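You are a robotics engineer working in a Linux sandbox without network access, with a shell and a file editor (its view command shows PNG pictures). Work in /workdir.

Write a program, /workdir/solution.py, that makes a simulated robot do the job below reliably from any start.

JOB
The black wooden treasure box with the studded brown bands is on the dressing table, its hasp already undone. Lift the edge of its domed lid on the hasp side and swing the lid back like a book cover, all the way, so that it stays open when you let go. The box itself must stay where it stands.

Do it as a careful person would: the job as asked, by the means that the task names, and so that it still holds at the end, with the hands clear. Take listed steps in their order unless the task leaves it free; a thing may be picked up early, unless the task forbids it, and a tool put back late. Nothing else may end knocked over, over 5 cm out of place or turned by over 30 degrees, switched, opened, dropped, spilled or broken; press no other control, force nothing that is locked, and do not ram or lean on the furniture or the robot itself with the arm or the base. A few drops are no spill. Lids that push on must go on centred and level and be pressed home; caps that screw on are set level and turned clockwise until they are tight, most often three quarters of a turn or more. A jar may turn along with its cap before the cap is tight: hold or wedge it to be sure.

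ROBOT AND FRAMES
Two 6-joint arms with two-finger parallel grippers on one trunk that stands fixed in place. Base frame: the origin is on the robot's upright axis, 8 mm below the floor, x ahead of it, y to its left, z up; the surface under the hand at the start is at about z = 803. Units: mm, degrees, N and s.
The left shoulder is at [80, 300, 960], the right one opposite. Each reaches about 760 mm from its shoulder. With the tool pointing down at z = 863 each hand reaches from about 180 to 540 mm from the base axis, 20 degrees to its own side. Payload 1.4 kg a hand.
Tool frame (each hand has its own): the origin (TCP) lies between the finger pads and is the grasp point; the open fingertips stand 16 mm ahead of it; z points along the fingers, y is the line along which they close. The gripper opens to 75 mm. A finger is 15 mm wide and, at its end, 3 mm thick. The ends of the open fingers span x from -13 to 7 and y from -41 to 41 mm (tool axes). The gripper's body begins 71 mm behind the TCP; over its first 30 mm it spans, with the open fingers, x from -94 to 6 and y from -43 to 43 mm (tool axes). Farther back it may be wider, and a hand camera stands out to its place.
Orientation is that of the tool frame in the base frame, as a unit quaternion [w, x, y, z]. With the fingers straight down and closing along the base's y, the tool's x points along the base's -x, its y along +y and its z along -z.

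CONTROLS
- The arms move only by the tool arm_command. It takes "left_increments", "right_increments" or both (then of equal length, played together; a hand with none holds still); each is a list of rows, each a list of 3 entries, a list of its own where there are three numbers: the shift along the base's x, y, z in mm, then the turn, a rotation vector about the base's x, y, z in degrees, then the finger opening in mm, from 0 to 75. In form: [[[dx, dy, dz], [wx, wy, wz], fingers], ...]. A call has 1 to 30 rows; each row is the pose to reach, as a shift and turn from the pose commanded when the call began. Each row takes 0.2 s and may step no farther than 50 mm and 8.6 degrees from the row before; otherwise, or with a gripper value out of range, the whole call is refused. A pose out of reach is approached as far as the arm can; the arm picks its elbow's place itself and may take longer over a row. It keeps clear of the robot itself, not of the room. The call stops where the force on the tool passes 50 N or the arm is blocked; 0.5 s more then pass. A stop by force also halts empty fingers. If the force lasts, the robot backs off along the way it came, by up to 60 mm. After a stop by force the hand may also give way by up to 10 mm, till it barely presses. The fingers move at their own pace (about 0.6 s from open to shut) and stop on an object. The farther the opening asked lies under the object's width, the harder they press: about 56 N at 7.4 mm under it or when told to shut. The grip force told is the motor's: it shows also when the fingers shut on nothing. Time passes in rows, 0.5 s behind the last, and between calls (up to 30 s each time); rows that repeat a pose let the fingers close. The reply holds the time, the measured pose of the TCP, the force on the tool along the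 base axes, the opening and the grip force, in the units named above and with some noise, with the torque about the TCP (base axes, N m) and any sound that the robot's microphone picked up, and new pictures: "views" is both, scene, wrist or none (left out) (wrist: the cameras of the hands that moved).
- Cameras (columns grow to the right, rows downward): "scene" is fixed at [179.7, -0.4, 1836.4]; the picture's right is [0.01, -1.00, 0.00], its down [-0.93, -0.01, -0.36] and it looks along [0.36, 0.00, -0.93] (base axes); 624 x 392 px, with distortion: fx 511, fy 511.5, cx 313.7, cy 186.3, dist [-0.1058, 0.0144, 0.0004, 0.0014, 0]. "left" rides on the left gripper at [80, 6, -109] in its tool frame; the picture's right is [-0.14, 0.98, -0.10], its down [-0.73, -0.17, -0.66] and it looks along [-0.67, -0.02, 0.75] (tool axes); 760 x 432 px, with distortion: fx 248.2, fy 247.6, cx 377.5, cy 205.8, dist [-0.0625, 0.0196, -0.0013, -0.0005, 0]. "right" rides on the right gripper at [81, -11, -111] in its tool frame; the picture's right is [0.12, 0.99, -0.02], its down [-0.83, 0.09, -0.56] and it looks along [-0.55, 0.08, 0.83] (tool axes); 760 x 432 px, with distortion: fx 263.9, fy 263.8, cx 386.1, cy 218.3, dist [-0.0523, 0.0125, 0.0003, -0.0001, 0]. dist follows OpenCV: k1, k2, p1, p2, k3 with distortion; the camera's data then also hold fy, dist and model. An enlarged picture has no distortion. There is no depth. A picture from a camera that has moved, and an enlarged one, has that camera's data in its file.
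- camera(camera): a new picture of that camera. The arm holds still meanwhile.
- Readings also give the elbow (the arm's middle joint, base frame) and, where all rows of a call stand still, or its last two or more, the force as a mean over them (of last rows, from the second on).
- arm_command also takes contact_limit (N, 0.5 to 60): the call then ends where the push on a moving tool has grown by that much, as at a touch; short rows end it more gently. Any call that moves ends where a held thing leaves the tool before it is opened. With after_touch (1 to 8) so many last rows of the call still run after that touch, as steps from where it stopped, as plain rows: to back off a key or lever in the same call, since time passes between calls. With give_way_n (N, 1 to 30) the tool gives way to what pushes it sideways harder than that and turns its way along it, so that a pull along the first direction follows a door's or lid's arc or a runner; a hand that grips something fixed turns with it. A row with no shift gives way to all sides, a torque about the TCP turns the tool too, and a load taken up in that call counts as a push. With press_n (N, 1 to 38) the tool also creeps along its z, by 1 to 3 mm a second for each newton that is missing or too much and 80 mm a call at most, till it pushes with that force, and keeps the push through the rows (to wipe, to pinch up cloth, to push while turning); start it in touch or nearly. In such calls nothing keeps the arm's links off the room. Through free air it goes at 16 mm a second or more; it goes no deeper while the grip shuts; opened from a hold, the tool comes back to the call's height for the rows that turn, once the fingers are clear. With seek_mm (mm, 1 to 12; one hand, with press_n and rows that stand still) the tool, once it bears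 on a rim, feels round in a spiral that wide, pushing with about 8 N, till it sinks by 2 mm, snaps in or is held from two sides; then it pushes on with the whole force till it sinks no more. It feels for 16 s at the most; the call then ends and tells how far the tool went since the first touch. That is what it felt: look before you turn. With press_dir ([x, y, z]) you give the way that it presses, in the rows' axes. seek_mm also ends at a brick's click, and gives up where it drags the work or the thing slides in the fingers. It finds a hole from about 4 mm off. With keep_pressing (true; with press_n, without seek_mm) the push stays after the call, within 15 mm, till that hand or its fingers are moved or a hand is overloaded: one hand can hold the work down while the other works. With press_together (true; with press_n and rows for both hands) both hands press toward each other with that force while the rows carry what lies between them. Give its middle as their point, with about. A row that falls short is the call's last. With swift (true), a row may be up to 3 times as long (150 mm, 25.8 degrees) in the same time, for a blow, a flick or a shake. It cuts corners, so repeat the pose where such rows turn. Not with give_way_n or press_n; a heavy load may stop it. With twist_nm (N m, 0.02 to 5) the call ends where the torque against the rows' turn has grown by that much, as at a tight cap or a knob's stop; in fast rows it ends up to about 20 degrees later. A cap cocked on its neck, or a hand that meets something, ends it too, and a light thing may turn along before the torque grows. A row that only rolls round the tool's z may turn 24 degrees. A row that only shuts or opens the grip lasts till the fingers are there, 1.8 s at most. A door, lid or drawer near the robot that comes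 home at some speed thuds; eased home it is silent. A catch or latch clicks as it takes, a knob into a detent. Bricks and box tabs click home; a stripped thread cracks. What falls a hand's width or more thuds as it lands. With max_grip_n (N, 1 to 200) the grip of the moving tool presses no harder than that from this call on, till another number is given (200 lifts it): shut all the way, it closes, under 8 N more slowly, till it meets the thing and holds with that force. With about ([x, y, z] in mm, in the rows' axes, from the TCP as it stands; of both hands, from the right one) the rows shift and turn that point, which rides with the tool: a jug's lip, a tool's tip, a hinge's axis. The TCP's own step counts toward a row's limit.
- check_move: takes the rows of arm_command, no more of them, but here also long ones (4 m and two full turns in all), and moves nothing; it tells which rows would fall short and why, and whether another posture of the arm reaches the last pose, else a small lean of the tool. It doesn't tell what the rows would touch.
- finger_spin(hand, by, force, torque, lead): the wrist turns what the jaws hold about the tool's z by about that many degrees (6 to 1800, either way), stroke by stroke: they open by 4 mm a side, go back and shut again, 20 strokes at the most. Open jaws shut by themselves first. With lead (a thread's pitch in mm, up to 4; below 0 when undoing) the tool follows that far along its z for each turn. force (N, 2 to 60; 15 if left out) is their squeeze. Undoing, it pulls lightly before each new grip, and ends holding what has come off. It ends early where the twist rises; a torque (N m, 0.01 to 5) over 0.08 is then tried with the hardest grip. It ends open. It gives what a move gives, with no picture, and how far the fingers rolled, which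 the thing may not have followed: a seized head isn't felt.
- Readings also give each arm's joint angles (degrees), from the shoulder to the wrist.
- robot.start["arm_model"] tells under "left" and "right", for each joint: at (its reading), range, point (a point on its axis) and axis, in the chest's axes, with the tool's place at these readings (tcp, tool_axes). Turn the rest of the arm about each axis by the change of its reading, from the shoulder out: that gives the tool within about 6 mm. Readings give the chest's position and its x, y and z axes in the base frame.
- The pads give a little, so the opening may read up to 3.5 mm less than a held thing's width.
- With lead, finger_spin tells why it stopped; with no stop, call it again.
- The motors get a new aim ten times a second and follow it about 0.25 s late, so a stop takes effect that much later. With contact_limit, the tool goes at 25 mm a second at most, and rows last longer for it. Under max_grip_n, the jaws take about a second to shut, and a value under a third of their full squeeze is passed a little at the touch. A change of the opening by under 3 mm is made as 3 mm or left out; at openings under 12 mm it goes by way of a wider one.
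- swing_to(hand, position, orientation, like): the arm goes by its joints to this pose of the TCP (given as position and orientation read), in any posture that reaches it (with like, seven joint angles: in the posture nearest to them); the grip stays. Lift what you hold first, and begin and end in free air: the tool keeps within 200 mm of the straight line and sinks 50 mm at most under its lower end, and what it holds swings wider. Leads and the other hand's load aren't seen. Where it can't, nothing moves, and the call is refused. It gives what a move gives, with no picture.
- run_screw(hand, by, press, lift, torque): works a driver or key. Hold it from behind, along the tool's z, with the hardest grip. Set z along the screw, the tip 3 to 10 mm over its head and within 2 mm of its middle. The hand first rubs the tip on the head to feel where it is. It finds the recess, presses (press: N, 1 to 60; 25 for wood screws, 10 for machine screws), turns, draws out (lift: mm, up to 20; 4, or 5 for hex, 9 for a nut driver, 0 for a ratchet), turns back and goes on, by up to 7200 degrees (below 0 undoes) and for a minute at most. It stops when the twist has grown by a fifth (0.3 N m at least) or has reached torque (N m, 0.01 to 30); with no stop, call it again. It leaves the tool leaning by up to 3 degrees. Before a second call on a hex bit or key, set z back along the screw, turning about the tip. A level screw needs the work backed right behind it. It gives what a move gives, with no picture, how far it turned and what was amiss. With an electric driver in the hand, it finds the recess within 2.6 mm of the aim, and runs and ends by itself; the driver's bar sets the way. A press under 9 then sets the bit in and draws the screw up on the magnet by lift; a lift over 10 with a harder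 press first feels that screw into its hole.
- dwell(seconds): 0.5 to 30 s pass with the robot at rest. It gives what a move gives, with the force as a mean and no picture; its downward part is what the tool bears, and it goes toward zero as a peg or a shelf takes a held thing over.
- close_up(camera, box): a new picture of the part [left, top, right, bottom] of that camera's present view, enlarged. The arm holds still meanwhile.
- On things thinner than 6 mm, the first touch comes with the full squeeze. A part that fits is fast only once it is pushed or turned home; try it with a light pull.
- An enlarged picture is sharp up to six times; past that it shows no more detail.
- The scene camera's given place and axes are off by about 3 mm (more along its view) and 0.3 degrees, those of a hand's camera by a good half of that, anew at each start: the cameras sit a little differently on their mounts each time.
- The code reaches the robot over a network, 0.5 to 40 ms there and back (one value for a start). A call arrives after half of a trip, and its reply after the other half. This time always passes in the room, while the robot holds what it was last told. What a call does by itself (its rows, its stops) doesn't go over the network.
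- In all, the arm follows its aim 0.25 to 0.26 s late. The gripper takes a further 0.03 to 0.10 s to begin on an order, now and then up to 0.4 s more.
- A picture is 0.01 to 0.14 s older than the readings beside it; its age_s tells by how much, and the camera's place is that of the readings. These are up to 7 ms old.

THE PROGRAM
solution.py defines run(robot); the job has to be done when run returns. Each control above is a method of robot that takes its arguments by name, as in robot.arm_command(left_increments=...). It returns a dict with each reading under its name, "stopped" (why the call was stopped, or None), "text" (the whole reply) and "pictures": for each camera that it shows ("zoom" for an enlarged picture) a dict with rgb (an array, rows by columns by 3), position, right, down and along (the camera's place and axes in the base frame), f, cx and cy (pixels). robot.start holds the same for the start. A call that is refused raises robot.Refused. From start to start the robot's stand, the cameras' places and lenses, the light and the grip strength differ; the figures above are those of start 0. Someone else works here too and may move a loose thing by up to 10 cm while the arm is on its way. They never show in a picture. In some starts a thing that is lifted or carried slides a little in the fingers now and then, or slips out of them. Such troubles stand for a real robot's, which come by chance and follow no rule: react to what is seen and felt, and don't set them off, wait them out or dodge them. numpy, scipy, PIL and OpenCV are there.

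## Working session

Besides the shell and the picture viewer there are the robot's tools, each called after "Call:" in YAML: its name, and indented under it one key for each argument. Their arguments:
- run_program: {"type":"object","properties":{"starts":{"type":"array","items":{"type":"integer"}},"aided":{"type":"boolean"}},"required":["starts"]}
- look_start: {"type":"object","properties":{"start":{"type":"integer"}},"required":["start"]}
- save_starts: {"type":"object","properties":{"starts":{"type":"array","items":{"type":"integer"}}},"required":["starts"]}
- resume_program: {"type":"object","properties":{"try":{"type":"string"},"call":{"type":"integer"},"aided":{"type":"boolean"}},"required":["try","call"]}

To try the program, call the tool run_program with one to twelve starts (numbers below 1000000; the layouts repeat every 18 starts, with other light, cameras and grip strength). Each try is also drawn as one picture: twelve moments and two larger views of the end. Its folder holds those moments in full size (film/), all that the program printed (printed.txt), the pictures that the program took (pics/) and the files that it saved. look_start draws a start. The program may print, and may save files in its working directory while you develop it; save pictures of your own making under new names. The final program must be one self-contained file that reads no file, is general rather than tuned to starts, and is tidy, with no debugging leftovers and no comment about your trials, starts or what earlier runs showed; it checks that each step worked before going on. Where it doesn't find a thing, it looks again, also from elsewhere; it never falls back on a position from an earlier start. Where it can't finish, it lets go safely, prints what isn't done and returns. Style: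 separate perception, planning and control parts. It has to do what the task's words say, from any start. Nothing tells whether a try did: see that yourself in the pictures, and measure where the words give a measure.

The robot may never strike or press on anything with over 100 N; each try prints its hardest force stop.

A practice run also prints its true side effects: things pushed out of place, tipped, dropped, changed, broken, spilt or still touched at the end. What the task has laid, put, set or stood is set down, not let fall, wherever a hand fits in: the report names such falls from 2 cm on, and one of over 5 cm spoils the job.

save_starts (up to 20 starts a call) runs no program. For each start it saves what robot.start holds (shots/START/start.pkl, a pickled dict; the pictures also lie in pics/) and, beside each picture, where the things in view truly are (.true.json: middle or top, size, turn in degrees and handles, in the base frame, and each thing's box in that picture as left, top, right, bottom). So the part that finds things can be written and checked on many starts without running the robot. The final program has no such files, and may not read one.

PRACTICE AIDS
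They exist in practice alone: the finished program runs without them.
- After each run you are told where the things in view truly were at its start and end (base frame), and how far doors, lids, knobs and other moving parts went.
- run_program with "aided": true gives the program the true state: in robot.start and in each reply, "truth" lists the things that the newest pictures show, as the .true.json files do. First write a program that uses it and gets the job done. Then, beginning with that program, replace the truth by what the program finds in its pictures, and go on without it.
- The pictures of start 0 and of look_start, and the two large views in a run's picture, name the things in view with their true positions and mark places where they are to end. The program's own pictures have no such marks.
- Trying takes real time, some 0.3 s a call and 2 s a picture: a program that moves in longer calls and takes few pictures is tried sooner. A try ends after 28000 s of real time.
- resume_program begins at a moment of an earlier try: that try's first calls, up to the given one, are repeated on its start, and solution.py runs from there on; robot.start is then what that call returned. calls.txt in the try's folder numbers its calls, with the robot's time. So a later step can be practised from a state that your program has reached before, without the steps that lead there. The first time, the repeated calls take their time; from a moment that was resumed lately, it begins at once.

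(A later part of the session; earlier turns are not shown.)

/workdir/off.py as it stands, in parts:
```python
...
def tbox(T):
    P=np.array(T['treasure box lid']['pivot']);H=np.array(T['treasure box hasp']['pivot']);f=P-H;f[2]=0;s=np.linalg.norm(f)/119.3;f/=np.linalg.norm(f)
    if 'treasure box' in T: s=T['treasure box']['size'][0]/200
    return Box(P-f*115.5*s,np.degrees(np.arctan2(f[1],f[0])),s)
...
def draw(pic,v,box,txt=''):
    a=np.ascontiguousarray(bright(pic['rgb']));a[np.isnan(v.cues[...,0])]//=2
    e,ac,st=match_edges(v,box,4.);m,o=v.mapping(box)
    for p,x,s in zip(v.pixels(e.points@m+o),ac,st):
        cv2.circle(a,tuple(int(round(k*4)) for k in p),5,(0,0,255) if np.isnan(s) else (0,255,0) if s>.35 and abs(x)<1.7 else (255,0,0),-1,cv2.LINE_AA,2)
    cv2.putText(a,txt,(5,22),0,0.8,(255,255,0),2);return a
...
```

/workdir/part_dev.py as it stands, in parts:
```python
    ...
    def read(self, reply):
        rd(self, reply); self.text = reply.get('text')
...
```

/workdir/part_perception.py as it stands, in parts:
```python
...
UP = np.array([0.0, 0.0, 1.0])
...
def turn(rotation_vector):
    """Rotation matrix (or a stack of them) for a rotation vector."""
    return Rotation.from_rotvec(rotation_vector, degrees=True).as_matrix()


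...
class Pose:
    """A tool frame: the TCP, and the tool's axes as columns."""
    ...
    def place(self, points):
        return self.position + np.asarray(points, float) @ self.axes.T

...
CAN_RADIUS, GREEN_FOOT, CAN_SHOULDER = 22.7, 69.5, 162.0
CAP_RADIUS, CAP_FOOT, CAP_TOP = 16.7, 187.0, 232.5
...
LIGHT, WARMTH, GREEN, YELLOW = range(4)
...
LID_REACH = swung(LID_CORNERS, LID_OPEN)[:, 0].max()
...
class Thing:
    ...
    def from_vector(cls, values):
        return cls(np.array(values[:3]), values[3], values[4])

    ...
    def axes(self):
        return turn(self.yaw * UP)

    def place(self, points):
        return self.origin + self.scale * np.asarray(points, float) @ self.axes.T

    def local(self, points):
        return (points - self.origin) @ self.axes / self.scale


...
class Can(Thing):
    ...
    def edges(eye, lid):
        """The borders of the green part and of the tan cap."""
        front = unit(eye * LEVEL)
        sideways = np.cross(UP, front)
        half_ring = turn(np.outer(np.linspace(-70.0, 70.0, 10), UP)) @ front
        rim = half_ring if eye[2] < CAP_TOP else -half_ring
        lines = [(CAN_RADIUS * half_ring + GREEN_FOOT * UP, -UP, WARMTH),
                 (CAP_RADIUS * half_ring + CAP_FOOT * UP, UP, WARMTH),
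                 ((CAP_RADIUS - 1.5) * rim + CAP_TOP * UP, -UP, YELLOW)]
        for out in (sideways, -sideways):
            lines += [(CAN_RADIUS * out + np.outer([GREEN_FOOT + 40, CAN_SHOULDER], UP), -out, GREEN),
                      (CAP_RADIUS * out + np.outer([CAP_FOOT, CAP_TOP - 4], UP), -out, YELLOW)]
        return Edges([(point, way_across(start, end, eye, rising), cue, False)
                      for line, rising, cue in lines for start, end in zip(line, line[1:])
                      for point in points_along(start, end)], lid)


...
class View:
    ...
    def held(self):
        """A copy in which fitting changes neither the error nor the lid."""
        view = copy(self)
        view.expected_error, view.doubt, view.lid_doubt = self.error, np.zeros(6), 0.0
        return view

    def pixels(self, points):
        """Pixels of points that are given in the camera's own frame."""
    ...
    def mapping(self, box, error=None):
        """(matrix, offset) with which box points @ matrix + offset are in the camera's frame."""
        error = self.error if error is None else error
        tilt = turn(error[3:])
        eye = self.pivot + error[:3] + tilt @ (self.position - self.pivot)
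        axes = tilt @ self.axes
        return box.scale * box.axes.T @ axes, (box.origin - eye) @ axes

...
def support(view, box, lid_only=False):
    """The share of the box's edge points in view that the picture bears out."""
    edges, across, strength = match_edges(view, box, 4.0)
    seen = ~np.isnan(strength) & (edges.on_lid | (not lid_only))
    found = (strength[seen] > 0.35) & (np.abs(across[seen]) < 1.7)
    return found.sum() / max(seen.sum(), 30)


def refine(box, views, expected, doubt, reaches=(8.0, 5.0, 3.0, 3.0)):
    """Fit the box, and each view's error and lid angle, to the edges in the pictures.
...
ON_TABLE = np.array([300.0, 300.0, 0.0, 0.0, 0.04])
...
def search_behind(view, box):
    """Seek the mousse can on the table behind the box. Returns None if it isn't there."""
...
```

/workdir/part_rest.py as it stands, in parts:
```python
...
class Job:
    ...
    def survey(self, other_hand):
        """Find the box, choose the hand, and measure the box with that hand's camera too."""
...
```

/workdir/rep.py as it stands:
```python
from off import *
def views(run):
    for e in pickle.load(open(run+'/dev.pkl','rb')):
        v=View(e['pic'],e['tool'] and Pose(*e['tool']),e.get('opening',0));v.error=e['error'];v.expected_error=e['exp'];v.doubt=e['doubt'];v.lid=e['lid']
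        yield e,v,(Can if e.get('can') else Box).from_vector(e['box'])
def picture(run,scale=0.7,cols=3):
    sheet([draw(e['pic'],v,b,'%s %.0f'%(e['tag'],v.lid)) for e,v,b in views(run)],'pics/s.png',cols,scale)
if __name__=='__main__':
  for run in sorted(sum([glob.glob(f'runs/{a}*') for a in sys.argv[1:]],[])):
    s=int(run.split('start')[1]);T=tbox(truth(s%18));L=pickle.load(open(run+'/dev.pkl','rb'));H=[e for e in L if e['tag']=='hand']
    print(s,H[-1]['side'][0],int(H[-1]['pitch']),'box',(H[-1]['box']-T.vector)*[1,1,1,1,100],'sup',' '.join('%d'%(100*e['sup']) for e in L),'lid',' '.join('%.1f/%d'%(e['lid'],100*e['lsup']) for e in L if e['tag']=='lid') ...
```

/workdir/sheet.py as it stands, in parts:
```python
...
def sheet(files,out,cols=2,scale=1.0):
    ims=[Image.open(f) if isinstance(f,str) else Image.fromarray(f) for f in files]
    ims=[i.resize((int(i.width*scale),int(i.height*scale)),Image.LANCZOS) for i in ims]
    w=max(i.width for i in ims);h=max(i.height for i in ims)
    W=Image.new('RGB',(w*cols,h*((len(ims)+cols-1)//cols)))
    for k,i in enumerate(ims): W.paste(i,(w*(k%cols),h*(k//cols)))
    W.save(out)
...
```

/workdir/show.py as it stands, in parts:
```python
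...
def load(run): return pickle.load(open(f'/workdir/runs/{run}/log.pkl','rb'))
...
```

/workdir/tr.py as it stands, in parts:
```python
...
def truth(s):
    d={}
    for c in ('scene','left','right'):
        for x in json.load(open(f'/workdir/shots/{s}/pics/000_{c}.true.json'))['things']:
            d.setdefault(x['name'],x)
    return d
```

```bash
cd /workdir; cut -c1-900 runs/016_start204/printed.txt | grep -v '^left\|^right\|^chest' | head -34; cat part_perception.py part_rest.py > solution.py; cat runs/016_start204/calls.txt | tail -45 | head -12
```

```text
None 100.0 [636.0, -77.0, 796.0] [[670.0, -78.0, 906.0]] box [577.0, -76.0, 755.0] cap None can [732.0, -43.0, 744.0]
[('treasure box lid', [666.0, -78.0, 847.0], None), ('treasure box hasp', [673.0, -79.0, 925.0], None), ('treasure box', [577.0, -76.0, 755.0], [190.0, 119.0, 82.0]), ('round perfume bottle cap', [756.0, 61.0, 916.0], [28.0, 24.0, 23.0]), ('lip balm lid', [760.0, 0.0, 818.0], [19.0, 19.0, 7.0]), ('lip balm pot', [760.0, 0.0, 812.0], [18.0, 18.0, 10.0]), ('red-capped perfume bottle cap', [801.0, 10.0, 888.0], [20.0, 20.0, 26.0]), ('lotion pump', [821.0, -35.0, 897.0], None), ('round perfume bottle', [756.0, 61.0, 857.0], [69.0, 21.0, 98.0]), ('nail polish cap', [742.0, -13.0, 755.0], [15.0, 15.0, 55.0]), ('green mousse can', [732.0, -43.0, 744.0], [45.0, 45.0, 190.0]), ('red-capped perfume bottle', [801.0, 10.0, 844.0], [35.0, 22.0, 73.0]), ('sun cream cap', [752.0, -195.0, 799.0], [16.0, 16.0, 25.0]), ('lilac liner brush', [719.0, 87.0, 810.0], [5.0, 5.0, 144.0]), ('peach perfume bottle 
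None 100.0 [636.0, -77.0, 796.0] [[670.0, -78.0, 906.0]] box [577.0, -76.0, 755.0] cap None can [732.0, -44.0, 736.0]
time_s: 151.6
None 100.0 [636.0, -77.0, 796.0] [[670.0, -78.0, 906.0]] box [577.0, -76.0, 755.0] cap None can [732.0, -44.0, 736.0]
[('treasure box lid', [666.0, -78.0, 847.0], None), ('treasure box hasp', [673.0, -79.0, 925.0], None), ('round perfume bottle cap', [756.0, 61.0, 916.0], [28.0, 24.0, 23.0]), ('treasure box', [577.0, -76.0, 755.0], [190.0, 119.0, 82.0]), ('lip balm lid', [760.0, 0.0, 818.0], [19.0, 19.0, 7.0]), ('lip balm pot', [760.0, 0.0, 812.0], [18.0, 18.0, 10.0]), ('red-capped perfume bottle cap', [801.0, 10.0, 888.0], [20.0, 20.0, 26.0]), ('lotion pump', [821.0, -35.0, 897.0], None), ('round perfume bottle', [756.0, 61.0, 857.0], [69.0, 21.0, 98.0]), ('nail polish cap', [745.0, -15.0, 755.0], [15.0, 15.0, 55.0]), ('red-capped perfume bottle', [801.0, 10.0, 844.0], [35.0, 22.0, 73.0]), ('sun cream cap', [752.0, -195.0, 799.0], [16.0, 16.0, 25.0]), ('green mousse can', [732.0, -44.0, 736.0], [45.0, 45.0, 190.0]), ('peach perfume bottle spray button', [796.0, 65.0, 904.0], None), ('lilac liner brush'
None 100.0 [636.0, -77.0, 796.0] [[670.0, -78.0, 906.0]] box [577.0, -76.0, 755.0] cap None can [732.0, -44.0, 736.0]
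None 100.0 [636.0, -77.0, 796.0] [[670.0, -78.0, 906.0]] box [577.0, -76.0, 755.0] cap None can [732.0, -44.0, 736.0]
None 100.0 [636.0, -77.0, 796.0] [[670.0, -78.0, 906.0]] box [577.0, -76.0, 755.0] cap None can [732.0, -44.0, 736.0]
None 100.0 [636.0, -77.0, 796.0] [[670.0, -78.0, 906.0]] box [577.0, -76.0, 755.0] cap None can [732.0, -44.0, 736.0]
None 100.0 [636.0, -77.0, 796.0] [[670.0, -78.0, 906.0]] box [577.0, -76.0, 755.0] cap None can [732.0, -44.0, 736.0]
None 100.0 [636.0, -77.0, 796.0] [[670.0, -78.0, 906.0]] box [577.0, -76.0, 755.0] cap None can [732.0, -44.0, 736.0]
None 100.0 [636.0, -77.0, 796.0] [[670.0, -78.0, 906.0]] box [577.0, -76.0, 755.0] cap None can [732.0, -44.0, 736.0]
None 100.0 [636.0, -77.0, 796.0] [[670.0, -78.0, 906.0]] box [577.0, -76.0, 755.0] cap None can [732.0, -44.0, 736.0]
None 100.0 [636.0, -77.0, 796.0] [[670.0, -78.0, 906.0]] box [577.0, -76.0, 755.0] cap None can [732.0, -44.0, 736.0]
None 100.0 [636.0, -77.0, 796.0] [[670.0, -78.0, 906.0]] box [577.0, -76.0, 755.0] cap None can [732.0, -44.0, 736.0]
None 100.0 [636.0, -77.0, 796.0] [[670.0, -78.0, 906.0]] box [577.0, -76.0, 755.0] cap None can [732.0, -44.0, 736.0]
None 100.0 [636.0, -77.0, 796.0] [[670.0, -78.0, 906.0]] box [577.0, -76.0, 755.0] cap None can [732.0, -44.0, 736.0]
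None 100.0 [636.0, -77.0, 796.0] [[670.0, -78.0, 906.0]] box [577.0, -76.0, 755.0] cap None can [732.0, -44.0, 736.0]
None 100.0 [636.0, -77.0, 796.0] [[670.0, -78.0, 906.0]] box [577.0, -76.0, 755.0] cap None can [732.0, -44.0, 736.0]
None 100.0 [636.0, -77.0, 796.0] [[670.0, -78.0, 906.0]] box [577.0, -76.0, 755.0] cap None can [732.0, -44.0, 736.0]
None 100.0 [636.0, -77.0, 796.0] [[670.0, -78.0, 906.0]] box [577.0, -76.0, 755.0] cap None can [732.0, -44.0, 736.0]
None 100.0 [636.0, -77.0, 796.0] [[670.0, -78.0, 906.0]] box [577.0, -76.0, 755.0] cap None can [732.0, -44.0, 736.0]
None 100.0 [636.0, -77.0, 796.0] [[670.0, -78.0, 906.0]] box [577.0, -76.0, 755.0] cap None can [732.0, -44.0, 736.0]
None 100.0 [636.0, -77.0, 796.0] [[670.0, -78.0, 906.0]] box [577.0, -76.0, 755.0] cap None can [732.0, -44.0, 736.0]
None 100.0 [636.0, -77.0, 796.0] [[670.0, -78.0, 906.0]] box [577.0, -76.0, 755.0] cap None can [732.0, -44.0, 736.0]
None 100.0 [636.0, -77.0, 796.0] [[670.0, -78.0, 906.0]] box [577.0, -76.0, 755.0] cap None can [732.0, -44.0, 736.0]
None 100.0 [636.0, -77.0, 796.0] [[670.0, -78.0, 906.0]] box [577.0, -76.0, 755.0] cap None can [732.0, -44.0, 736.0]
None 100.0 [636.0, -77.0, 796.0] [[670.0, -78.0, 906.0]] box [577.0, -76.0, 755.0] cap None can [732.0, -44.0, 736.0]
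None 100.0 [636.0, -77.0, 796.0] [[670.0, -78.0, 906.0]] box [577.0, -76.0, 755.0] cap None can [732.0, -44.0, 736.0]
None 100.0 [636.0, -77.0, 796.0] [[670.0, -78.0, 906.0]] box [577.0, -76.0, 755.0] cap None can [732.0, -44.0, 736.0]
None 100.0 [636.0, -77.0, 796.0] [[670.0, -78.0, 906.0]] box [577.0, -76.0, 755.0] cap None can [732.0, -44.0, 736.0]
None 100.0 [636.0, -77.0, 796.0] [[670.0, -78.0, 906.0]] box [577.0, -76.0, 755.0] cap None can [732.0, -44.0, 736.0]
None 100.0 [636.0, -77.0, 796.0] [[670.0, -78.0, 906.0]] box [577.0, -76.0, 755.0] cap None can [732.0, -44.0, 736.0]
147 150.5 s camera
148 150.5 s close_up
149 150.7 s close_up
150 151.6 s arm_command
151 151.6 s close_up
152 151.7 s close_up
153 151.7 s close_up
154 151.7 s close_up
155 151.8 s close_up
156 151.8 s close_up
157 151.8 s close_up
158 151.9 s close_up
```

```bash
cd /workdir && cat > probe.py <<'E'
import time
def poll(robot, n, dt=0.02):
    last=None; same=0
    for i in range(n):
        r = robot.close_up(camera='scene', box=[270,75,330,200])
        t = r['truth']
        if isinstance(t, dict): t = t.get('things', t)
        T = {x['name']: x for x in t}
        L = T.get('treasure box lid', {}); 
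        now=(L.get('now'), L.get('pivot'), L.get('handles'), 'box', T.get('treasure box', {}).get('centre'), 'cap', T.get('green mousse can cap', {}).get('centre'), 'can', T.get('green mousse can', {}).get('centre'))
        if now!=last: print(i, str(now).replace('.0','').replace("'",'')); same=0
        else: same+=1
        if same>3: break
        last=now
        time.sleep(dt)
    return L.get('now')
def run(robot):
    poll(robot, 3, 0.1)
    for k in range(6):
        r = robot.arm_command(right_increments=[[[2.0, 0, 0.0], [0, 0, 0], 0]])
        print('step', r['time_s'])
        if poll(robot, 50) > 95: break
E
cp probe.py solution.py
```

```text
(no output)
```

Call:
resume_program:
  try: "015_start204"
  call: 143
  aided: true

```text
start 204: the program ran to its end; ended at 151 s after 40 calls; force stops 0; side effects: mousse tipped; mousse was pushed out of place; pink polish was pushed out of place; picture: runs/017_start204/film.png
truly, at the start (base frame, mm): treasure box lid middle [588.0, -77.0, 816.0], turned to -0.0 degrees (shut 0.0, open 100.0); treasure box hasp middle [509.0, -71.0, 811.0], turned to 100.0 degrees (shut 0.0, open 100.0); treasure box middle [583.0, -77.0, 755.0], turned -94.0 degrees; green mousse can cap middle [700.0, -77.0, 914.0], turned -82.0 degrees; dry shampoo can cap middle [643.0, -338.0, 806.0], turned -139.0 degrees; roll-on cap middle [660.0, -271.0, 793.0], turned -82.0 degrees
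truly, at the end (base frame, mm): treasure box lid middle [666.0, -78.0, 847.0], turned to 100.0 degrees (shut 0.0, open 100.0); treasure box hasp middle [673.0, -79.0, 925.0], turned to 100.0 degrees (shut 0.0, open 100.0); treasure box middle [577.0, -76.0, 755.0], turned -92.0 degrees; round perfume bottle cap middle [756.0, 61.0, 916.0], turned -98.0 degrees; lip balm lid middle [760.0, 0.0, 818.0], turned -90.0 degrees; lip balm pot middle [760.0, 0.0, 812.0], turned -90.0 degrees; red-capped perfume bottle cap middle [801.0, 10.0, 888.0], turned -105.0 degrees; round perfume bottle middle [756.0, 61.0, 857.0], turned -98.0 degrees; nail polish cap middle [745.0, -15.0, 755.0], turned -91.0 degrees; lotion pump middle [821.0, -35.0, 897.0], slid to -0.0 (shut 0.0, open 8.0); green mousse can middle [732.0, -44.0, 736.0], turned -117.0 degrees; lilac liner brush middle [719.0, 87.0, 810.0], turned -178.0 degrees; sun cream cap middle [752.0, -195.0, 799.0], turned -137.0 degrees; red-capped perfume bottle middle [801.0, 10.0, 844.0], turned -105.0 degrees; peach perfume bottle spray button middle [796.0, 65.0, 904.0], slid to -0.0 (shut 0.0, open 4.0); roll-on cap middle [660.0, -271.0, 793.0], turned -82.0 degrees
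truly, parts that move: treasure box lid turns from 0 (shut) to 100 (open) degrees: -0 at the start, -0 to 100 on the way, 100 at the end; treasure box hasp turns from 0 (shut) to 100 (open) degrees: 100 at the start, 100 to 100 on the way, 100 at the end; speaker power button slides from 0 (shut) to 1 (open) mm: -0 at the start, -0 to -0 on the way, -0 at the end; speaker play button slides from 0 (shut) to 1 (open) mm: -0 at the start, -0 to -0 on the way, -0 at the end; wide table drawer slides from 0 (shut) to 264 (open) mm: -0 at the start, -0 to -0 on the way, -0 at the end; deodorant spray button slides from 0 (shut) to 3 (open) mm: -0 at the start, -0 to -0 on the way, -0 at the end; lotion pump slides from 0 (shut) to 8 (open) mm: -0 at the start, -0 to -0 on the way, -0 at the end; peach perfume bottle spray button slides from 0 (shut) to 4 (open) mm: -0 at the start, -0 to -0 on the way, -0 at the end
, cap, [798, -79, 907], can, [758, -79, 810])
8 (100, [645, -81, 796], [[679, -83, 906]], box, [586, -76, 755], cap, [805, -77, 903], can, [760, -77, 809])
9 (100, [645, -81, 796], [[679, -83, 906]], box, [586, -76, 755], cap, [810, -79, 899], can, [760, -77, 808])
10 (100, [645, -81, 796], [[679, -83, 906]], box, [586, -76, 755], cap, [815, -84, 894], can, [760, -78, 806])
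11 (100, [645, -81, 796], [[679, -83, 906]], box, [586, -76, 755], cap, [820, -90, 884], can, [757, -79, 802])
12 (100, [645, -81, 796], [[679, -83, 906]], box, [586, -76, 755], cap, [826, -95, 863], can, [751, -77, 793])
13 (100, [645, -81, 796], [[679, -83, 906]], box, [586, -76, 755], cap, None, can, [743, -72, 786])
14 (100, [644, -80, 796], [[678, -83, 906]], box, [584, -75, 755], cap, None, can, [738, -67, 780])
15 (99.9, [641, -79, 796], [[675, -81, 906]], box, [582, -75, 755], cap, None, can, [737, -63, 777])
16 (100, [640, -79, 796], [[674, -80, 906]], box, [581, -75, 755], cap, None, can, [734, -60, 776])
17 (100, [639, -78, 796], [[673, -80, 906]], box, [580, -75, 755], cap, None, can, [732, -58, 775])
18 (100, [638, -78, 796], [[672, -79, 906]], box, [579, -75, 755], cap, None, can, [731, -56, 773])
19 (100, [637, -78, 796], [[671, -79, 906]], box, [578, -76, 755], cap, None, can, [731, -52, 771])
20 (100, [637, -78, 796], [[671, -79, 906]], box, [578, -76, 755], cap, None, can, [730, -47, 767])
21 (100, [636, -78, 796], [[670, -79, 906]], box, [577, -76, 755], cap, None, can, [730, -46, 765])
22 (100, [636, -77, 796], [[670, -78, 906]], box, [577, -76, 755], cap, None, can, [730, -44, 763])
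23 (100, [636, -77, 796], [[670, -78, 906]], box, [577, -76, 755], cap, None, can, [730, -43, 762])
24 (100, [636, -77, 796], [[670, -78, 906]], box, [577, -76, 755], cap, None, can, [730, -42, 760])
25 (100, [636, -77, 796], [[670, -78, 906]], box, [577, -76, 755], cap, None, can, [731, -42, 754])
26 (100, [636, -77, 796], [[670, -78, 906]], box, [577, -76, 755], cap, None, can, [732, -43, 744])
27 (100, [636, -77, 796], [[670, -78, 906]], box, [577, -76, 755], cap, None, can, [732, -44, 738])
28 (100, [636, -77, 796], [[670, -78, 906]], box, [577, -76, 755], cap, None, can, [732, -44, 737])
29 (100, [636, -77, 796], [[670, -78, 906]], box, [577, -76, 755], cap, None, can, [732, -43, 737])
30 (100, [636, -77, 796], [[670, -78, 906]], box, [577, -76, 755], cap, None, can, [732, -43, 736])
31 (100, [636, -77, 796], [[670, -78, 906]], box, [577, -76, 755], cap, None, can, [732, -44, 736])
```

```bash
cd /workdir && cat part_perception.py part_rest.py > solution.py; head -16 runs/017_start204/printed.txt; tail -42 runs/017_start204/calls.txt | head -22
```

```text
0 (72.1, [644, -80, 796], [[623, -79, 909]], box, [585, -75, 755], cap, [722, -80, 914], can, [722, -80, 809])
1 (72.6, [644, -80, 796], [[624, -79, 909]], box, [585, -75, 755], cap, [722, -80, 914], can, [722, -80, 809])
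2 (73.8, [644, -80, 796], [[627, -79, 910]], box, [585, -75, 755], cap, [722, -80, 914], can, [722, -80, 809])
step 149.7
0 (100, [645, -81, 796], [[679, -83, 906]], box, [586, -76, 755], cap, [775, -85, 912], can, [749, -83, 811])
1 (100, [645, -81, 796], [[679, -83, 906]], box, [586, -76, 755], cap, [777, -85, 912], can, [750, -83, 811])
2 (100, [645, -81, 796], [[679, -83, 906]], box, [586, -76, 755], cap, [780, -85, 912], can, [751, -83, 811])
3 (100, [645, -81, 796], [[679, -83, 906]], box, [586, -76, 755], cap, [783, -86, 911], can, [752, -83, 811])
4 (100, [645, -81, 796], [[679, -83, 906]], box, [586, -76, 755], cap, [787, -85, 910], can, [754, -82, 811])
5 (100, [645, -81, 796], [[679, -83, 906]], box, [586, -76, 755], cap, [790, -83, 909], can, [755, -81, 811])
6 (100, [645, -81, 796], [[679, -83, 906]], box, [586, -76, 755], cap, [793, -81, 908], can, [757, -80, 811])
7 (100, [645, -81, 796], [[679, -83, 906]], box, [586, -76, 755], cap, [798, -79, 907], can, [758, -79, 810])
8 (100, [645, -81, 796], [[679, -83, 906]], box, [586, -76, 755], cap, [805, -77, 903], can, [760, -77, 809])
9 (100, [645, -81, 796], [[679, -83, 906]], box, [586, -76, 755], cap, [810, -79, 899], can, [760, -77, 808])
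10 (100, [645, -81, 796], [[679, -83, 906]], box, [586, -76, 755], cap, [815, -84, 894], can, [760, -78, 806])
11 (100, [645, -81, 796], [[679, -83, 906]], box, [586, -76, 755], cap, [820, -90, 884], can, [757, -79, 802])
142 148.7 s arm_command
143 148.7 s camera
144 148.7 s close_up
145 148.8 s close_up
146 148.9 s close_up
147 149.7 s arm_command
148 149.7 s close_up
149 149.8 s close_up
150 149.8 s close_up
151 149.8 s close_up
152 149.8 s close_up
153 149.9 s close_up
154 149.9 s close_up
155 149.9 s close_up
156 150.0 s close_up
157 150.0 s close_up
158 150.0 s close_up
159 150.1 s close_up
160 150.1 s close_up
161 150.1 s close_up
162 150.2 s close_up
163 150.2 s close_up
```

```bash
cd /workdir && python3 - <<'E'
s=open('probe.py').read()
s=s[:s.index('def run')]+'''def run(robot):
    poll(robot, 3, 0.1)
    poll(robot, 36, 0.0)
'''
open('probe.py','w').write(s)
E
cp probe.py solution.py
```

```text
(no output)
```

Call:
resume_program:
  try: "015_start204"
  call: 143
  aided: true

```text
start 204: the program ran to its end; ended at 149 s after 39 calls; force stops 0; side effects: mousse tipped; mousse was pushed out of place; pink polish was pushed out of place; picture: runs/018_start204/film.png
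truly, at the start (base frame, mm): treasure box lid middle [588.0, -77.0, 816.0], turned to -0.0 degrees (shut 0.0, open 100.0); treasure box hasp middle [509.0, -71.0, 811.0], turned to 100.0 degrees (shut 0.0, open 100.0); treasure box middle [583.0, -77.0, 755.0], turned -94.0 degrees; green mousse can cap middle [700.0, -77.0, 914.0], turned -82.0 degrees; dry shampoo can cap middle [643.0, -338.0, 806.0], turned -139.0 degrees; roll-on cap middle [660.0, -271.0, 793.0], turned -82.0 degrees
truly, at the end (base frame, mm): treasure box lid middle [674.0, -83.0, 847.0], turned to 100.0 degrees (shut 0.0, open 100.0); treasure box hasp middle [682.0, -84.0, 925.0], turned to 100.0 degrees (shut 0.0, open 100.0); green mousse can cap middle [762.0, -84.0, 914.0], turned -85.0 degrees; treasure box middle [586.0, -76.0, 755.0], turned -95.0 degrees; green mousse can middle [742.0, -82.0, 812.0], turned -85.0 degrees; round perfume bottle cap middle [756.0, 61.0, 916.0], turned -98.0 degrees; lip balm lid middle [760.0, 0.0, 818.0], turned -90.0 degrees; lip balm pot middle [760.0, 0.0, 812.0], turned -90.0 degrees; nail polish cap middle [728.0, -18.0, 755.0], turned -122.0 degrees; red-capped perfume bottle cap middle [801.0, 10.0, 888.0], turned -105.0 degrees; lotion pump middle [817.0, -39.0, 897.0], slid to -0.0 (shut 0.0, open 8.0); round perfume bottle middle [756.0, 61.0, 857.0], turned -98.0 degrees; sun cream cap middle [752.0, -195.0, 799.0], turned -137.0 degrees; lilac liner brush middle [719.0, 87.0, 810.0], turned -178.0 degrees; red-capped perfume bottle middle [801.0, 10.0, 844.0], turned -105.0 degrees; nail polish bottle middle [728.0, -18.0, 737.0], turned -122.0 degrees
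truly, parts that move: treasure box lid turns from 0 (shut) to 100 (open) degrees: -0 at the start, -0 to 100 on the way, 100 at the end; treasure box hasp turns from 0 (shut) to 100 (open) degrees: 100 at the start, 100 to 100 on the way, 100 at the end; lotion pump slides from 0 (shut) to 8 (open) mm: -0 at the start, -0 to -0 on the way, -0 at the end
755], cap, [722, -80, 914], can, [722, -80, 809])
11 (88.9, [644, -80, 796], [[656, -81, 910]], box, [585, -75, 755], cap, [722, -80, 914], can, [722, -80, 809])
12 (90.7, [644, -80, 796], [[660, -82, 910]], box, [585, -75, 755], cap, [722, -80, 914], can, [722, -80, 809])
13 (94.8, [644, -80, 796], [[668, -82, 909]], box, [585, -75, 755], cap, [722, -80, 914], can, [722, -80, 809])
14 (97.2, [644, -80, 796], [[673, -83, 908]], box, [585, -75, 755], cap, [722, -80, 914], can, [722, -80, 809])
15 (99.8, [644, -80, 796], [[678, -83, 906]], box, [585, -75, 755], cap, [722, -80, 914], can, [722, -80, 809])
16 (100, [645, -81, 796], [[679, -83, 906]], box, [586, -76, 755], cap, [726, -81, 914], can, [724, -80, 810])
17 (100, [645, -81, 796], [[680, -83, 906]], box, [586, -76, 755], cap, [729, -81, 914], can, [725, -81, 810])
18 (100, [645, -81, 796], [[680, -83, 906]], box, [586, -76, 755], cap, [733, -81, 915], can, [727, -81, 810])
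19 (100, [645, -81, 796], [[679, -83, 906]], box, [586, -76, 755], cap, [735, -82, 915], can, [729, -81, 810])
20 (100, [645, -81, 796], [[679, -83, 906]], box, [586, -76, 755], cap, [738, -82, 915], can, [730, -81, 811])
21 (99.6, [645, -81, 796], [[678, -83, 906]], box, [586, -76, 755], cap, [743, -82, 915], can, [733, -81, 811])
22 (99.8, [645, -81, 796], [[678, -83, 906]], box, [586, -76, 755], cap, [745, -83, 915], can, [734, -81, 811])
24 (100, [645, -81, 796], [[679, -83, 906]], box, [586, -76, 755], cap, [749, -83, 915], can, [736, -82, 811])
26 (99.9, [645, -81, 796], [[679, -83, 906]], box, [586, -76, 755], cap, [751, -83, 915], can, [737, -82, 811])
27 (100, [645, -81, 796], [[679, -83, 906]], box, [586, -76, 755], cap, [752, -83, 915], can, [737, -82, 811])
28 (100, [645, -81, 796], [[679, -83, 906]], box, [586, -76, 755], cap, [754, -83, 915], can, [738, -82, 811])
29 (100, [645, -81, 796], [[679, -83, 906]], box, [586, -76, 755], cap, [755, -84, 915], can, [739, -82, 811])
30 (100, [645, -81, 796], [[679, -83, 906]], box, [586, -76, 755], cap, [759, -84, 914], can, [741, -82, 811])
31 (100, [645, -81, 796], [[679, -83, 906]], box, [586, -76, 755], cap, [759, -84, 914], can, [741, -82, 812])
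33 (100, [645, -81, 796], [[679, -83, 906]], box, [586, -76, 755], cap, [760, -84, 914], can, [741, -82, 812])
34 (100, [645, -81, 796], [[679, -83, 906]], box, [586, -76, 755], cap, [761, -84, 914], can, [742, -82, 812])
35 (100, [645, -81, 796], [[679, -83, 906]], box, [586, -76, 755], cap, [762, -84, 914], can, [742, -82, 812])
```

```bash
cd /workdir && cat part_perception.py part_rest.py > solution.py; head -22 runs/018_start204/printed.txt; tail -3 runs/018_start204/calls.txt
```

```text
0 (72.1, [644, -80, 796], [[623, -79, 909]], box, [585, -75, 755], cap, [722, -80, 914], can, [722, -80, 809])
1 (72.5, [644, -80, 796], [[624, -79, 909]], box, [585, -75, 755], cap, [722, -80, 914], can, [722, -80, 809])
2 (73.7, [644, -80, 796], [[626, -79, 910]], box, [585, -75, 755], cap, [722, -80, 914], can, [722, -80, 809])
0 (77.1, [644, -80, 796], [[633, -79, 910]], box, [585, -75, 755], cap, [722, -80, 914], can, [722, -80, 809])
1 (77.6, [644, -80, 796], [[634, -80, 911]], box, [585, -75, 755], cap, [722, -80, 914], can, [722, -80, 809])
2 (78.2, [644, -80, 796], [[635, -80, 911]], box, [585, -75, 755], cap, [722, -80, 914], can, [722, -80, 809])
3 (78.8, [644, -80, 796], [[636, -80, 911]], box, [585, -75, 755], cap, [722, -80, 914], can, [722, -80, 809])
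4 (79.6, [644, -80, 796], [[638, -80, 911]], box, [585, -75, 755], cap, [722, -80, 914], can, [722, -80, 809])
5 (81.3, [644, -80, 796], [[641, -80, 911]], box, [585, -75, 755], cap, [722, -80, 914], can, [722, -80, 809])
6 (82.2, [644, -80, 796], [[643, -80, 911]], box, [585, -75, 755], cap, [722, -80, 914], can, [722, -80, 809])
7 (83.3, [644, -80, 796], [[645, -81, 911]], box, [585, -75, 755], cap, [722, -80, 914], can, [722, -80, 809])
8 (84.5, [644, -80, 796], [[648, -81, 911]], box, [585, -75, 755], cap, [722, -80, 914], can, [722, -80, 809])
9 (85.8, [644, -80, 796], [[650, -81, 911]], box, [585, -75, 755], cap, [722, -80, 914], can, [722, -80, 809])
10 (87.3, [644, -80, 796], [[653, -81, 911]], box, [585, -75, 755], cap, [722, -80, 914], can, [722, -80, 809])
11 (88.9, [644, -80, 796], [[656, -81, 910]], box, [585, -75, 755], cap, [722, -80, 914], can, [722, -80, 809])
12 (90.7, [644, -80, 796], [[660, -82, 910]], box, [585, -75, 755], cap, [722, -80, 914], can, [722, -80, 809])
13 (94.8, [644, -80, 796], [[668, -82, 909]], box, [585, -75, 755], cap, [722, -80, 914], can, [722, -80, 809])
14 (97.2, [644, -80, 796], [[673, -83, 908]], box, [585, -75, 755], cap, [722, -80, 914], can, [722, -80, 809])
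15 (99.8, [644, -80, 796], [[678, -83, 906]], box, [585, -75, 755], cap, [722, -80, 914], can, [722, -80, 809])
16 (100, [645, -81, 796], [[679, -83, 906]], box, [586, -76, 755], cap, [726, -81, 914], can, [724, -80, 810])
17 (100, [645, -81, 796], [[680, -83, 906]], box, [586, -76, 755], cap, [729, -81, 914], can, [725, -81, 810])
18 (100, [645, -81, 796], [[680, -83, 906]], box, [586, -76, 755], cap, [733, -81, 915], can, [727, -81, 810])
180 149.4 s close_up
181 149.4 s close_up
182 149.4 s close_up
```

```bash
cd /workdir && cat off.py; cat can1.py; cat mv2.py; ls runs | tr '\n' ' '
```

```text
import sys,time,glob,pickle,importlib,os
import numpy as np,cv2
from part_perception import *
from show import load,bright
from sheet import sheet
from tr import truth
np.set_printoptions(suppress=True,precision=1,linewidth=220)
def tbox(T):
    P=np.array(T['treasure box lid']['pivot']);H=np.array(T['treasure box hasp']['pivot']);f=P-H;f[2]=0;s=np.linalg.norm(f)/119.3;f/=np.linalg.norm(f)
    if 'treasure box' in T: s=T['treasure box']['size'][0]/200
    return Box(P-f*115.5*s,np.degrees(np.arctan2(f[1],f[0])),s)
def tool(r,h):
    q=r[h+'_orientation'];return Pose(np.array(r[h+'_position']),Rotation.from_quat([*q[1:],q[0]]).as_matrix())
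def draw(pic,v,box,txt=''):
    a=np.ascontiguousarray(bright(pic['rgb']));a[np.isnan(v.cues[...,0])]//=2
    e,ac,st=match_edges(v,box,4.);m,o=v.mapping(box)
    for p,x,s in zip(v.pixels(e.points@m+o),ac,st):
        cv2.circle(a,tuple(int(round(k*4)) for k in p),5,(0,0,255) if np.isnan(s) else (0,255,0) if s>.35 and abs(x)<1.7 else (255,0,0),-1,cv2.LINE_AA,2)
    cv2.putText(a,txt,(5,22),0,0.8,(255,255,0),2);return a
if __name__=='__main__':
    ims=[]
    for s in sorted(int(x) for x in os.listdir('shots')):
        pic=pickle.load(open(f'shots/{s}/start.pkl','rb'))['pictures']['scene'];v=View(pic);t=time.time()
        b=search_table(v);T=tbox(truth(s));c=along_sight(b,v.position,T.origin[2]-b.origin[2])
        print(s,'sup %.2f'%support(v,b),'dz %.0f'%(b.origin[2]-T.origin[2]),(c.vector-T.vector)*[1,1,1,1,100],'%.1fs'%(time.time()-t))
from rep import *
import part_perception as P
P.ENOUGH_CAN_SUPPORT=0
def overviews():
    for run in glob.glob('runs/010_*'):
        s=int(run.split('start')[1]);T,pics=pickle.load(open(run+'/survey.pkl','rb'));yield s,pics[2]['zoom']
    for run in glob.glob('runs/00[89]_*'):
        s=int(run.split('start')[1]);yield s,pickle.load(open(run+'/dev.pkl','rb'))[0]['pic']
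ims=[];reach=swung(LID_CORNERS,100)[:,0].max()
for s,pic in sorted(overviews(),key=lambda x:x[0]%18):
    T=truth(s%18);b=tbox(T);v=View(pic);refine(b,[v],b,FIXED,(10,6,4,3));t=time.time();c=search_behind(v,b);l=b.local(c.origin)
    print(s%18,s,'sup %.2f %.2f'%(support(v,b),support(v,c)),c.origin,'local',l[:2],'scale %.3f'%(c.scale/b.scale),'room %.1f'%((l[0]-reach)*b.scale-CAN_RADIUS*c.scale),'top %.0f'%c.place([0,0,234])[2],'%.1fs'%(time.time()-t),T.get('green mousse can cap',{}).get('centre',''))
    a=draw(pic,v,c);m,o=v.mapping(c);p=v.pixels(np.array([0,0,130.])@m+o).astype(int);a=np.pad(a,((150,150),(150,150),(0,0)))[p[1]+40:p[1]+260,p[0]+70:p[0]+230].copy();cv2.putText(a,str(s),(5,22),0,0.8,(255,255,0),2);ims.append(a)
sheet(ims,'pics/s.png',7,1.4)
from rep import *
for run in sorted(sum([glob.glob(f'runs/{a}*') for a in sys.argv[1:]],[])):
    M=pickle.load(open(run+'/moves.pkl','rb'));L=pickle.load(open(run+'/dev.pkl','rb'))
    C=[e for e in L if e['tag']=='cap']
    if not C: continue
    print(run,'room',[round(float(e['room']),1) for e in L if e['tag']=='behind'],'pitch',C[0]['pitch'],*['%s %.2f'%(e['error'],e['sup']) for e in C])
    g=[i for i,m in enumerate(M) if m[1][0]==[0,0,0]]
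    for a,b in zip(g[::2],g[1::2]):
        p0=M[a-1][2];P=np.array([m[2]-p0 for m in M[a:b+1]])
        print('   x',*P[:,0].round().astype(int),'\n   z',*P[:,2].round().astype(int),' open',M[a][4],M[b-1][4])
002_start0 003_start0 004_start0 006_start0 006_start1 006_start10 006_start12 006_start5 007_start8 008_start1 008_start2 008_start9 009_start111 009_start112 009_start114 009_start115 009_start116 009_start118 009_start119 009_start120 009_start121 009_start123 010_start0 010_start13 010_start14 010_start16 010_start2 010_start4 010_start5 010_start6 011_start114 012_start112 012_start128 012_start131 012_start140 013_start200 013_start201 013_start202 013_start203 013_start204 013_start209 013_start215 013_start218 014_start202 014_start209 015_start118 015_start202 015_start204 015_start209 016_start204 017_start204 018_start204 
```

```bash
cd /workdir && cat part_survey.py; python3 - <<'E'
from rep import *
K={}
for s in range(18):
    T=truth(s)
    for n in ('green mousse can cap','green mousse can'):
        if n in T: K.setdefault(s,{})[n]=(T[n]['centre'],T[n].get('size'))
for run in glob.glob('runs/010_*'):
    s=int(run.split('start')[1]);T,pics=pickle.load(open(run+'/survey.pkl','rb'))
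    for n in ('green mousse can cap','green mousse can'):
        if n in T: K.setdefault(s,{})[n]=(T[n]['centre'],T[n].get('size'))
for s in sorted(K): print(s,K[s],'box scale %.3f'%tbox(truth(s)).scale)
E
```

```text
import pickle as _pk
def run(robot):
    job = Job(robot)
    for side, arm in job.arms.items():
        arm.move(rest_pose(side))
    whole = job.scene_view()
    box = search_table(whole)
    T = {}
    pics = []
    def note(rep):
        t = rep.get('truth')
        if isinstance(t, dict): t = t.get('things', t)
        for x in t or []: T[x['name']] = x
        pics.append(rep['pictures'])
    note(robot.start)
    note(robot.camera(camera='scene'))
    m, o = whole.mapping(box)
    def zoom(xs, ys, zs):
        px = whole.pixels(np.array([[x, y, z] for x in xs for y in ys for z in zs], float) @ m + o)
        size = whole.light.shape[::-1]
        lo, hi = np.clip(px.min(0), 0, size), np.clip(px.max(0), 0, size)
        try: note(robot.close_up(camera='scene', box=[int(v) for v in (*lo, *hi)]))
        except robot.Refused as e: print(e)
    zoom((-40, 280), (-130, 130), (-86, 140))
    for y in (-110, -40, 40, 110):
        for x in (150, 220):
            zoom((x, x + 50), (y - 30, y + 30), (-60, 20))
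    zoom((-30, 60), (-30, 30), (0, 20))
    _pk.dump((T, pics), open('survey.pkl', 'wb'))
5 {'green mousse can cap': ([705.0, -24.0, 905.0], [31.0, 31.0, 44.0])} box scale 0.905
12 {'green mousse can cap': ([711.0, -137.0, 912.0], [31.0, 31.0, 44.0])} box scale 0.965
14 {'green mousse can cap': ([691.0, 79.0, 917.0], [32.0, 32.0, 45.0])} box scale 0.960
```

```bash
cd /workdir && cat > can3.py <<'E'
from rep import *
def best(v,c,scale=None):
    v=v.held();F=[]
    for s in ([scale] if scale else c.scale*np.array([.96,.98,1,1.02,1.04,1.06])):
        top=c.place(CAP_TOP*UP);ray=top-v.position
        o=top+ray*((s-c.scale)*CAP_TOP/ray[2]);o[2]=c.origin[2]
        k=Can(o,c.yaw,s);k=refine(k,[v],k,ON_TABLE*[1,1,1,1,0 if scale else 1],(5,3,3));F.append((support(v,k),k))
    return max(F,key=lambda f:f[0])
for run in sorted(glob.glob('runs/01[1-5]*')):
    V=list(views(run));B=[x for x in V if x[0]['tag']=='behind'];M=pickle.load(open(run+'/moves.pkl','rb'))
    if len(B)<2: continue
    H=[V[i-1][2] for i,x in enumerate(V) if x[0]['tag']=='behind']
    s0,c0=best(*B[0][1:]);s1,c1=best(*B[1][1:],scale=c0.scale*H[1].scale/H[0].scale)
    d=(H[1].local(c1.origin)-H[0].local(c0.origin))*H[0].scale
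    g=[i for i,m in enumerate(M) if m[1][0]==[0,0,0]]
    if len(g)<2: continue
    a,b=g[:2];A=Pose(*M[a][2:4]);Z=Pose(*M[b-1][2:4]);R=H[0].axes
    foot=Z.place(-215*UP@A.axes)-(A.position-215*UP)
    e=[x[0] for x in V if x[0]['tag']=='cap'][-1]
    off=(e['tool'][0]+e['error'][:3]-Can.from_vector(e['box']).place(215*UP))@R
    yaxis=turn(e['error'][3:])@A.axes[:,1]
    print(run[5:],'sup %d %d'%(100*s0,100*s1),'sc %.3f'%c0.scale,c0.origin[:2],'ask %.0f'%min(8-B[0][0]['room'],31),'moved',d[:2],'hand',(Z.position-A.position)@R,'foot',(foot@R)[:2],'off',off,'roll %.1f'%np.degrees(yaxis[2]))
E
python3 can3.py
```

```text
011_start114 sup 94 86 sc 0.929 [693.4 -79.1] ask 26 moved [24.9 -5.2] hand [29.  -0.9  2.3] foot [30.5 -2. ] off [-1.   1.3  0.3] roll 0.2
012_start112 sup 91 98 sc 1.031 [693.3 122.6] ask 25 moved [29.  10.6] hand [24.9 -1.3  4. ] foot [25.6 -0.3] off [0.9 0.5 0.5] roll -0.1
012_start128 sup 89 84 sc 1.064 [660.7  42.1] ask 31 moved [30.6 -1.7] hand [37.3  0.3  1.5] foot [35.1 -0. ] off [-5.  -0.6 -0.2] roll 0.2
012_start131 sup 86 74 sc 0.932 [702.3 -26.4] ask 14 moved [29.   0.6] hand [20.3  0.2  8.8] foot [25.5  5.8] off [-2.4  1.4 -1. ] roll -0.9
012_start140 sup 88 79 sc 0.961 [685.3  70.1] ask 19 moved [25.1 -4.1] hand [24.  -3.   0.4] foot [26.5 -5. ] off [-1.8  1.6  2.3] roll 0.2
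013_start200 sup 98 84 sc 1.067 [656.3  45.9] ask 31 moved [35.  -2.5] hand [33.  -0.7  1.3] foot [36.7 -1.1] off [-6.6 -0.5 -0.2] roll -0.6
013_start201 sup 84 76 sc 1.042 [653.1   1.7] ask 18 moved [15.4 -0.5] hand [18.7  0.5  1. ] foot [18.3  0.5] off [-1.6  0.2 -0.4] roll -0.5
013_start202 sup 100 81 sc 1.051 [696.5 112.7] ask 24 moved [30.4 13. ] hand [23.9 -1.1  4.3] foot [26.1 -1.4] off [0.7 1.2 2.2] roll -0.1
013_start203 sup 89 88 sc 0.938 [720.1 -26.7] ask 15 moved [25.2  0.6] hand [19.7  1.3  6.2] foot [26.9  2.8] off [0.4 2.4 3.6] roll 0.2
013_start204 sup 94 77 sc 0.952 [702.6 -75.5] ask 27 moved [25. -1.] hand [26.7  0.   1.2] foot [27.8  1.2] off [ 0.3 -0.3 -2.2] roll -0.2
013_start209 sup 88 91 sc 0.969 [ 651.2 -108.6] ask 12 moved [11.2  3.2] hand [11.9 -0.1  1. ] foot [12.5 -0.2] off [-2.8  1.7 -2.1] roll 0.3
013_start218 sup 88 74 sc 1.058 [658.6  46.2] ask 31 moved [35.5 -1.3] hand [31.7 -0.1  3.2] foot [35.  1.] off [-5.2  1.   1.4] roll -0.3
014_start202 sup 96 93 sc 1.045 [697.2 114.4] ask 24 moved [31.8  9.2] hand [28.   0.2  2.2] foot [32.9 -1.1] off [-0.4  0.7  1.7] roll -0.1
014_start209 sup 88 91 sc 0.967 [ 651.7 -107.9] ask 12 moved [11.1  0.1] hand [12.1 -0.   0.2] foot [10.9 -0.6] off [ 1.4 -0.2  1.8] roll -0.3
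015_start202 sup 96 79 sc 1.044 [696.7 114.4] ask 24 moved [33.1 10.1] hand [26.2 -0.1  2.9] foot [28.9  0.5] off [-0.1  1.5  1. ] roll -0.4
015_start204 sup 94 71 sc 0.949 [702.4 -76.3] ask 27 moved [22.8 -1.3] hand [27.3  2.3  0.6] foot [26.9  1.7] off [-1.3 -2.6 -2.9] roll 1.8
015_start209 sup 88 89 sc 0.969 [ 651.8 -107.9] ask 12 moved [8.9 0.6] hand [10.4  0.6  0.3] foot [8.9 0.2] off [-3.6 -0.1 -1.1] roll -0.3
```

```bash
cd /workdir && cat > can4.py <<'E'
from rep import *
ims=[]
for run in sorted(sum([glob.glob(f'runs/{a}*') for a in sys.argv[1:]],[])):
    B=[x for x in views(run) if x[0]['tag']=='behind']
    for e,v,c in B[:2]:
        a=draw(e['pic'],v,c);m,o=v.mapping(B[0][2]);p=v.pixels(np.array([0,0,110.])@m+o).astype(int);a=np.pad(a,((150,150),(150,150),(0,0)))[p[1]+60:p[1]+240,p[0]+60:p[0]+240].copy();a=cv2.resize(a,None,fx=2,fy=2,interpolation=cv2.INTER_CUBIC);cv2.putText(a,run[5:],(5,22),0,0.7,(255,255,0),2);ims.append(a)
sheet(ims,'pics/s.png',4,1.0)
E
python3 can4.py 015_start202 015_start204 013_start218 013_start203
```

```text
(no output)
```

View /workdir/pics/s.png

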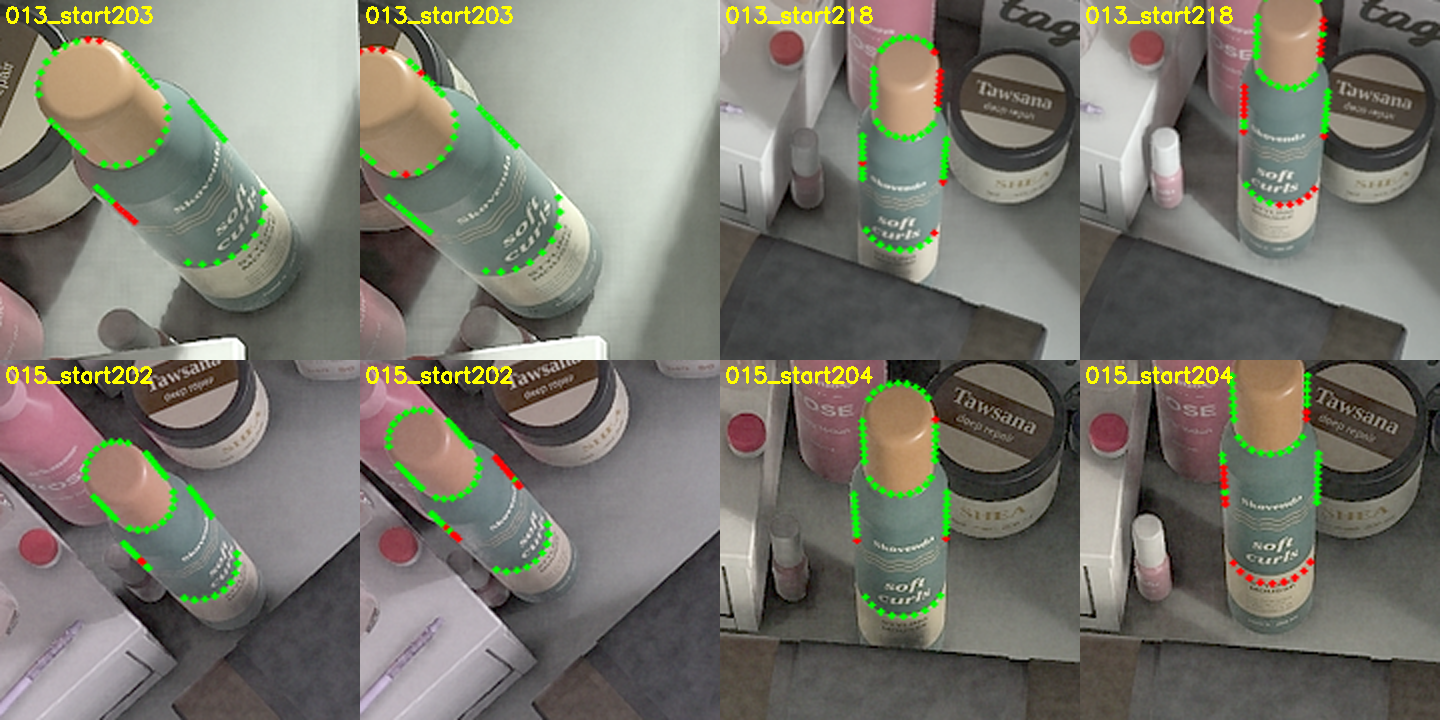

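```bash
cd /workdir && cp part_perception.py old/part_perception_015.py && cp part_rest.py old/part_rest_015.py && python3 - <<'E'
s=open('part_perception.py').read()
s=s.replace("(CAN_RADIUS * half_ring + GREEN_FOOT * UP, -UP, WARMTH)","(CAN_RADIUS * half_ring + GREEN_FOOT * UP, UP, GREEN)")
open('part_perception.py','w').write(s)
E
cat > can5.py <<'E'
from rep import *
from multiprocessing import Pool
def one(run):
    V=list(views(run));out=[]
    for i,(e,v,c) in enumerate(V):
        if e['tag']!='behind': continue
        b=V[i-1][2];k=search_behind(v,b);l=b.local(k.origin)*b.scale
        out.append('%d %.3f room %.1f (%.1f) y %.0f'%(100*support(v,k),k.scale/b.scale,l[0]-LID_REACH*b.scale-CAN_RADIUS*k.scale,e['room'],l[1]))
    return int(run.split('start')[1])%18,run[5:8]+run[14:],' | '.join(out)
with Pool(4) as p:
    for r in sorted(p.map(one,glob.glob('runs/01[1-5]*'))): print(*r)
E
OMP_NUM_THREADS=1 python3 can5.py
```

```text
2 012128 84 0.967 room -24.0 (-24.1) y 3 | 91 0.962 room 7.2 (6.5) y 1
2 013200 98 0.977 room -25.4 (-25.4) y 4 | 83 0.973 room 10.4 (10.4) y 1
2 013218 86 0.970 room -24.5 (-24.0) y 3 | 74 0.981 room 9.4 (9.9) y 1
3 013201 84 0.998 room -10.8 (-10.4) y 11 | 84 0.988 room 5.7 (5.5) y 12
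4 012112 89 0.969 room -16.4 (-16.5) y 38 | 96 0.972 room 12.3 (12.5) y 49
4 013202 100 0.973 room -16.2 (-16.1) y 38 | 83 0.970 room 14.5 (14.7) y 51
4 014202 96 0.969 room -15.5 (-15.6) y 38 | 94 0.966 room 16.6 (16.5) y 47
4 015202 96 0.970 room -15.7 (-15.7) y 38 | 83 0.965 room 17.9 (18.0) y 48
5 012131 84 1.029 room -5.9 (-5.8) y 23 | 76 1.063 room 18.2 (23.4) y 23
5 013203 88 1.017 room -7.4 (-7.4) y 23 | 86 1.011 room 18.1 (18.1) y 24
6 011114 91 0.985 room -17.4 (-17.6) y 7 | 89 0.983 room 7.7 (7.7) y 2
6 013204 94 0.994 room -19.3 (-19.0) y 7 | 72 0.998 room 5.1 (5.1) y 6
6 015204 94 0.991 room -18.7 (-19.1) y 7 | 71 1.017 room -0.1 (-1.5) y 5 | 76 1.023 room -1.2 (-0.3) y 5
10 015118 96 0.985 room 0.6 (0.9) y 19
11 013209 88 0.946 room -4.4 (-4.3) y -21 | 89 0.946 room 6.7 (6.7) y -18
11 014209 88 0.944 room -4.3 (-4.2) y -21 | 93 0.945 room 6.8 (6.8) y -21
11 015209 88 0.947 room -4.5 (-4.3) y -21 | 89 0.944 room 4.7 (4.9) y -20
14 012140 86 0.998 room -10.8 (-10.8) y 13 | 77 0.990 room 15.0 (14.4) y 9
17 013215 70 1.029 room 34.1 (33.5) y 30
```

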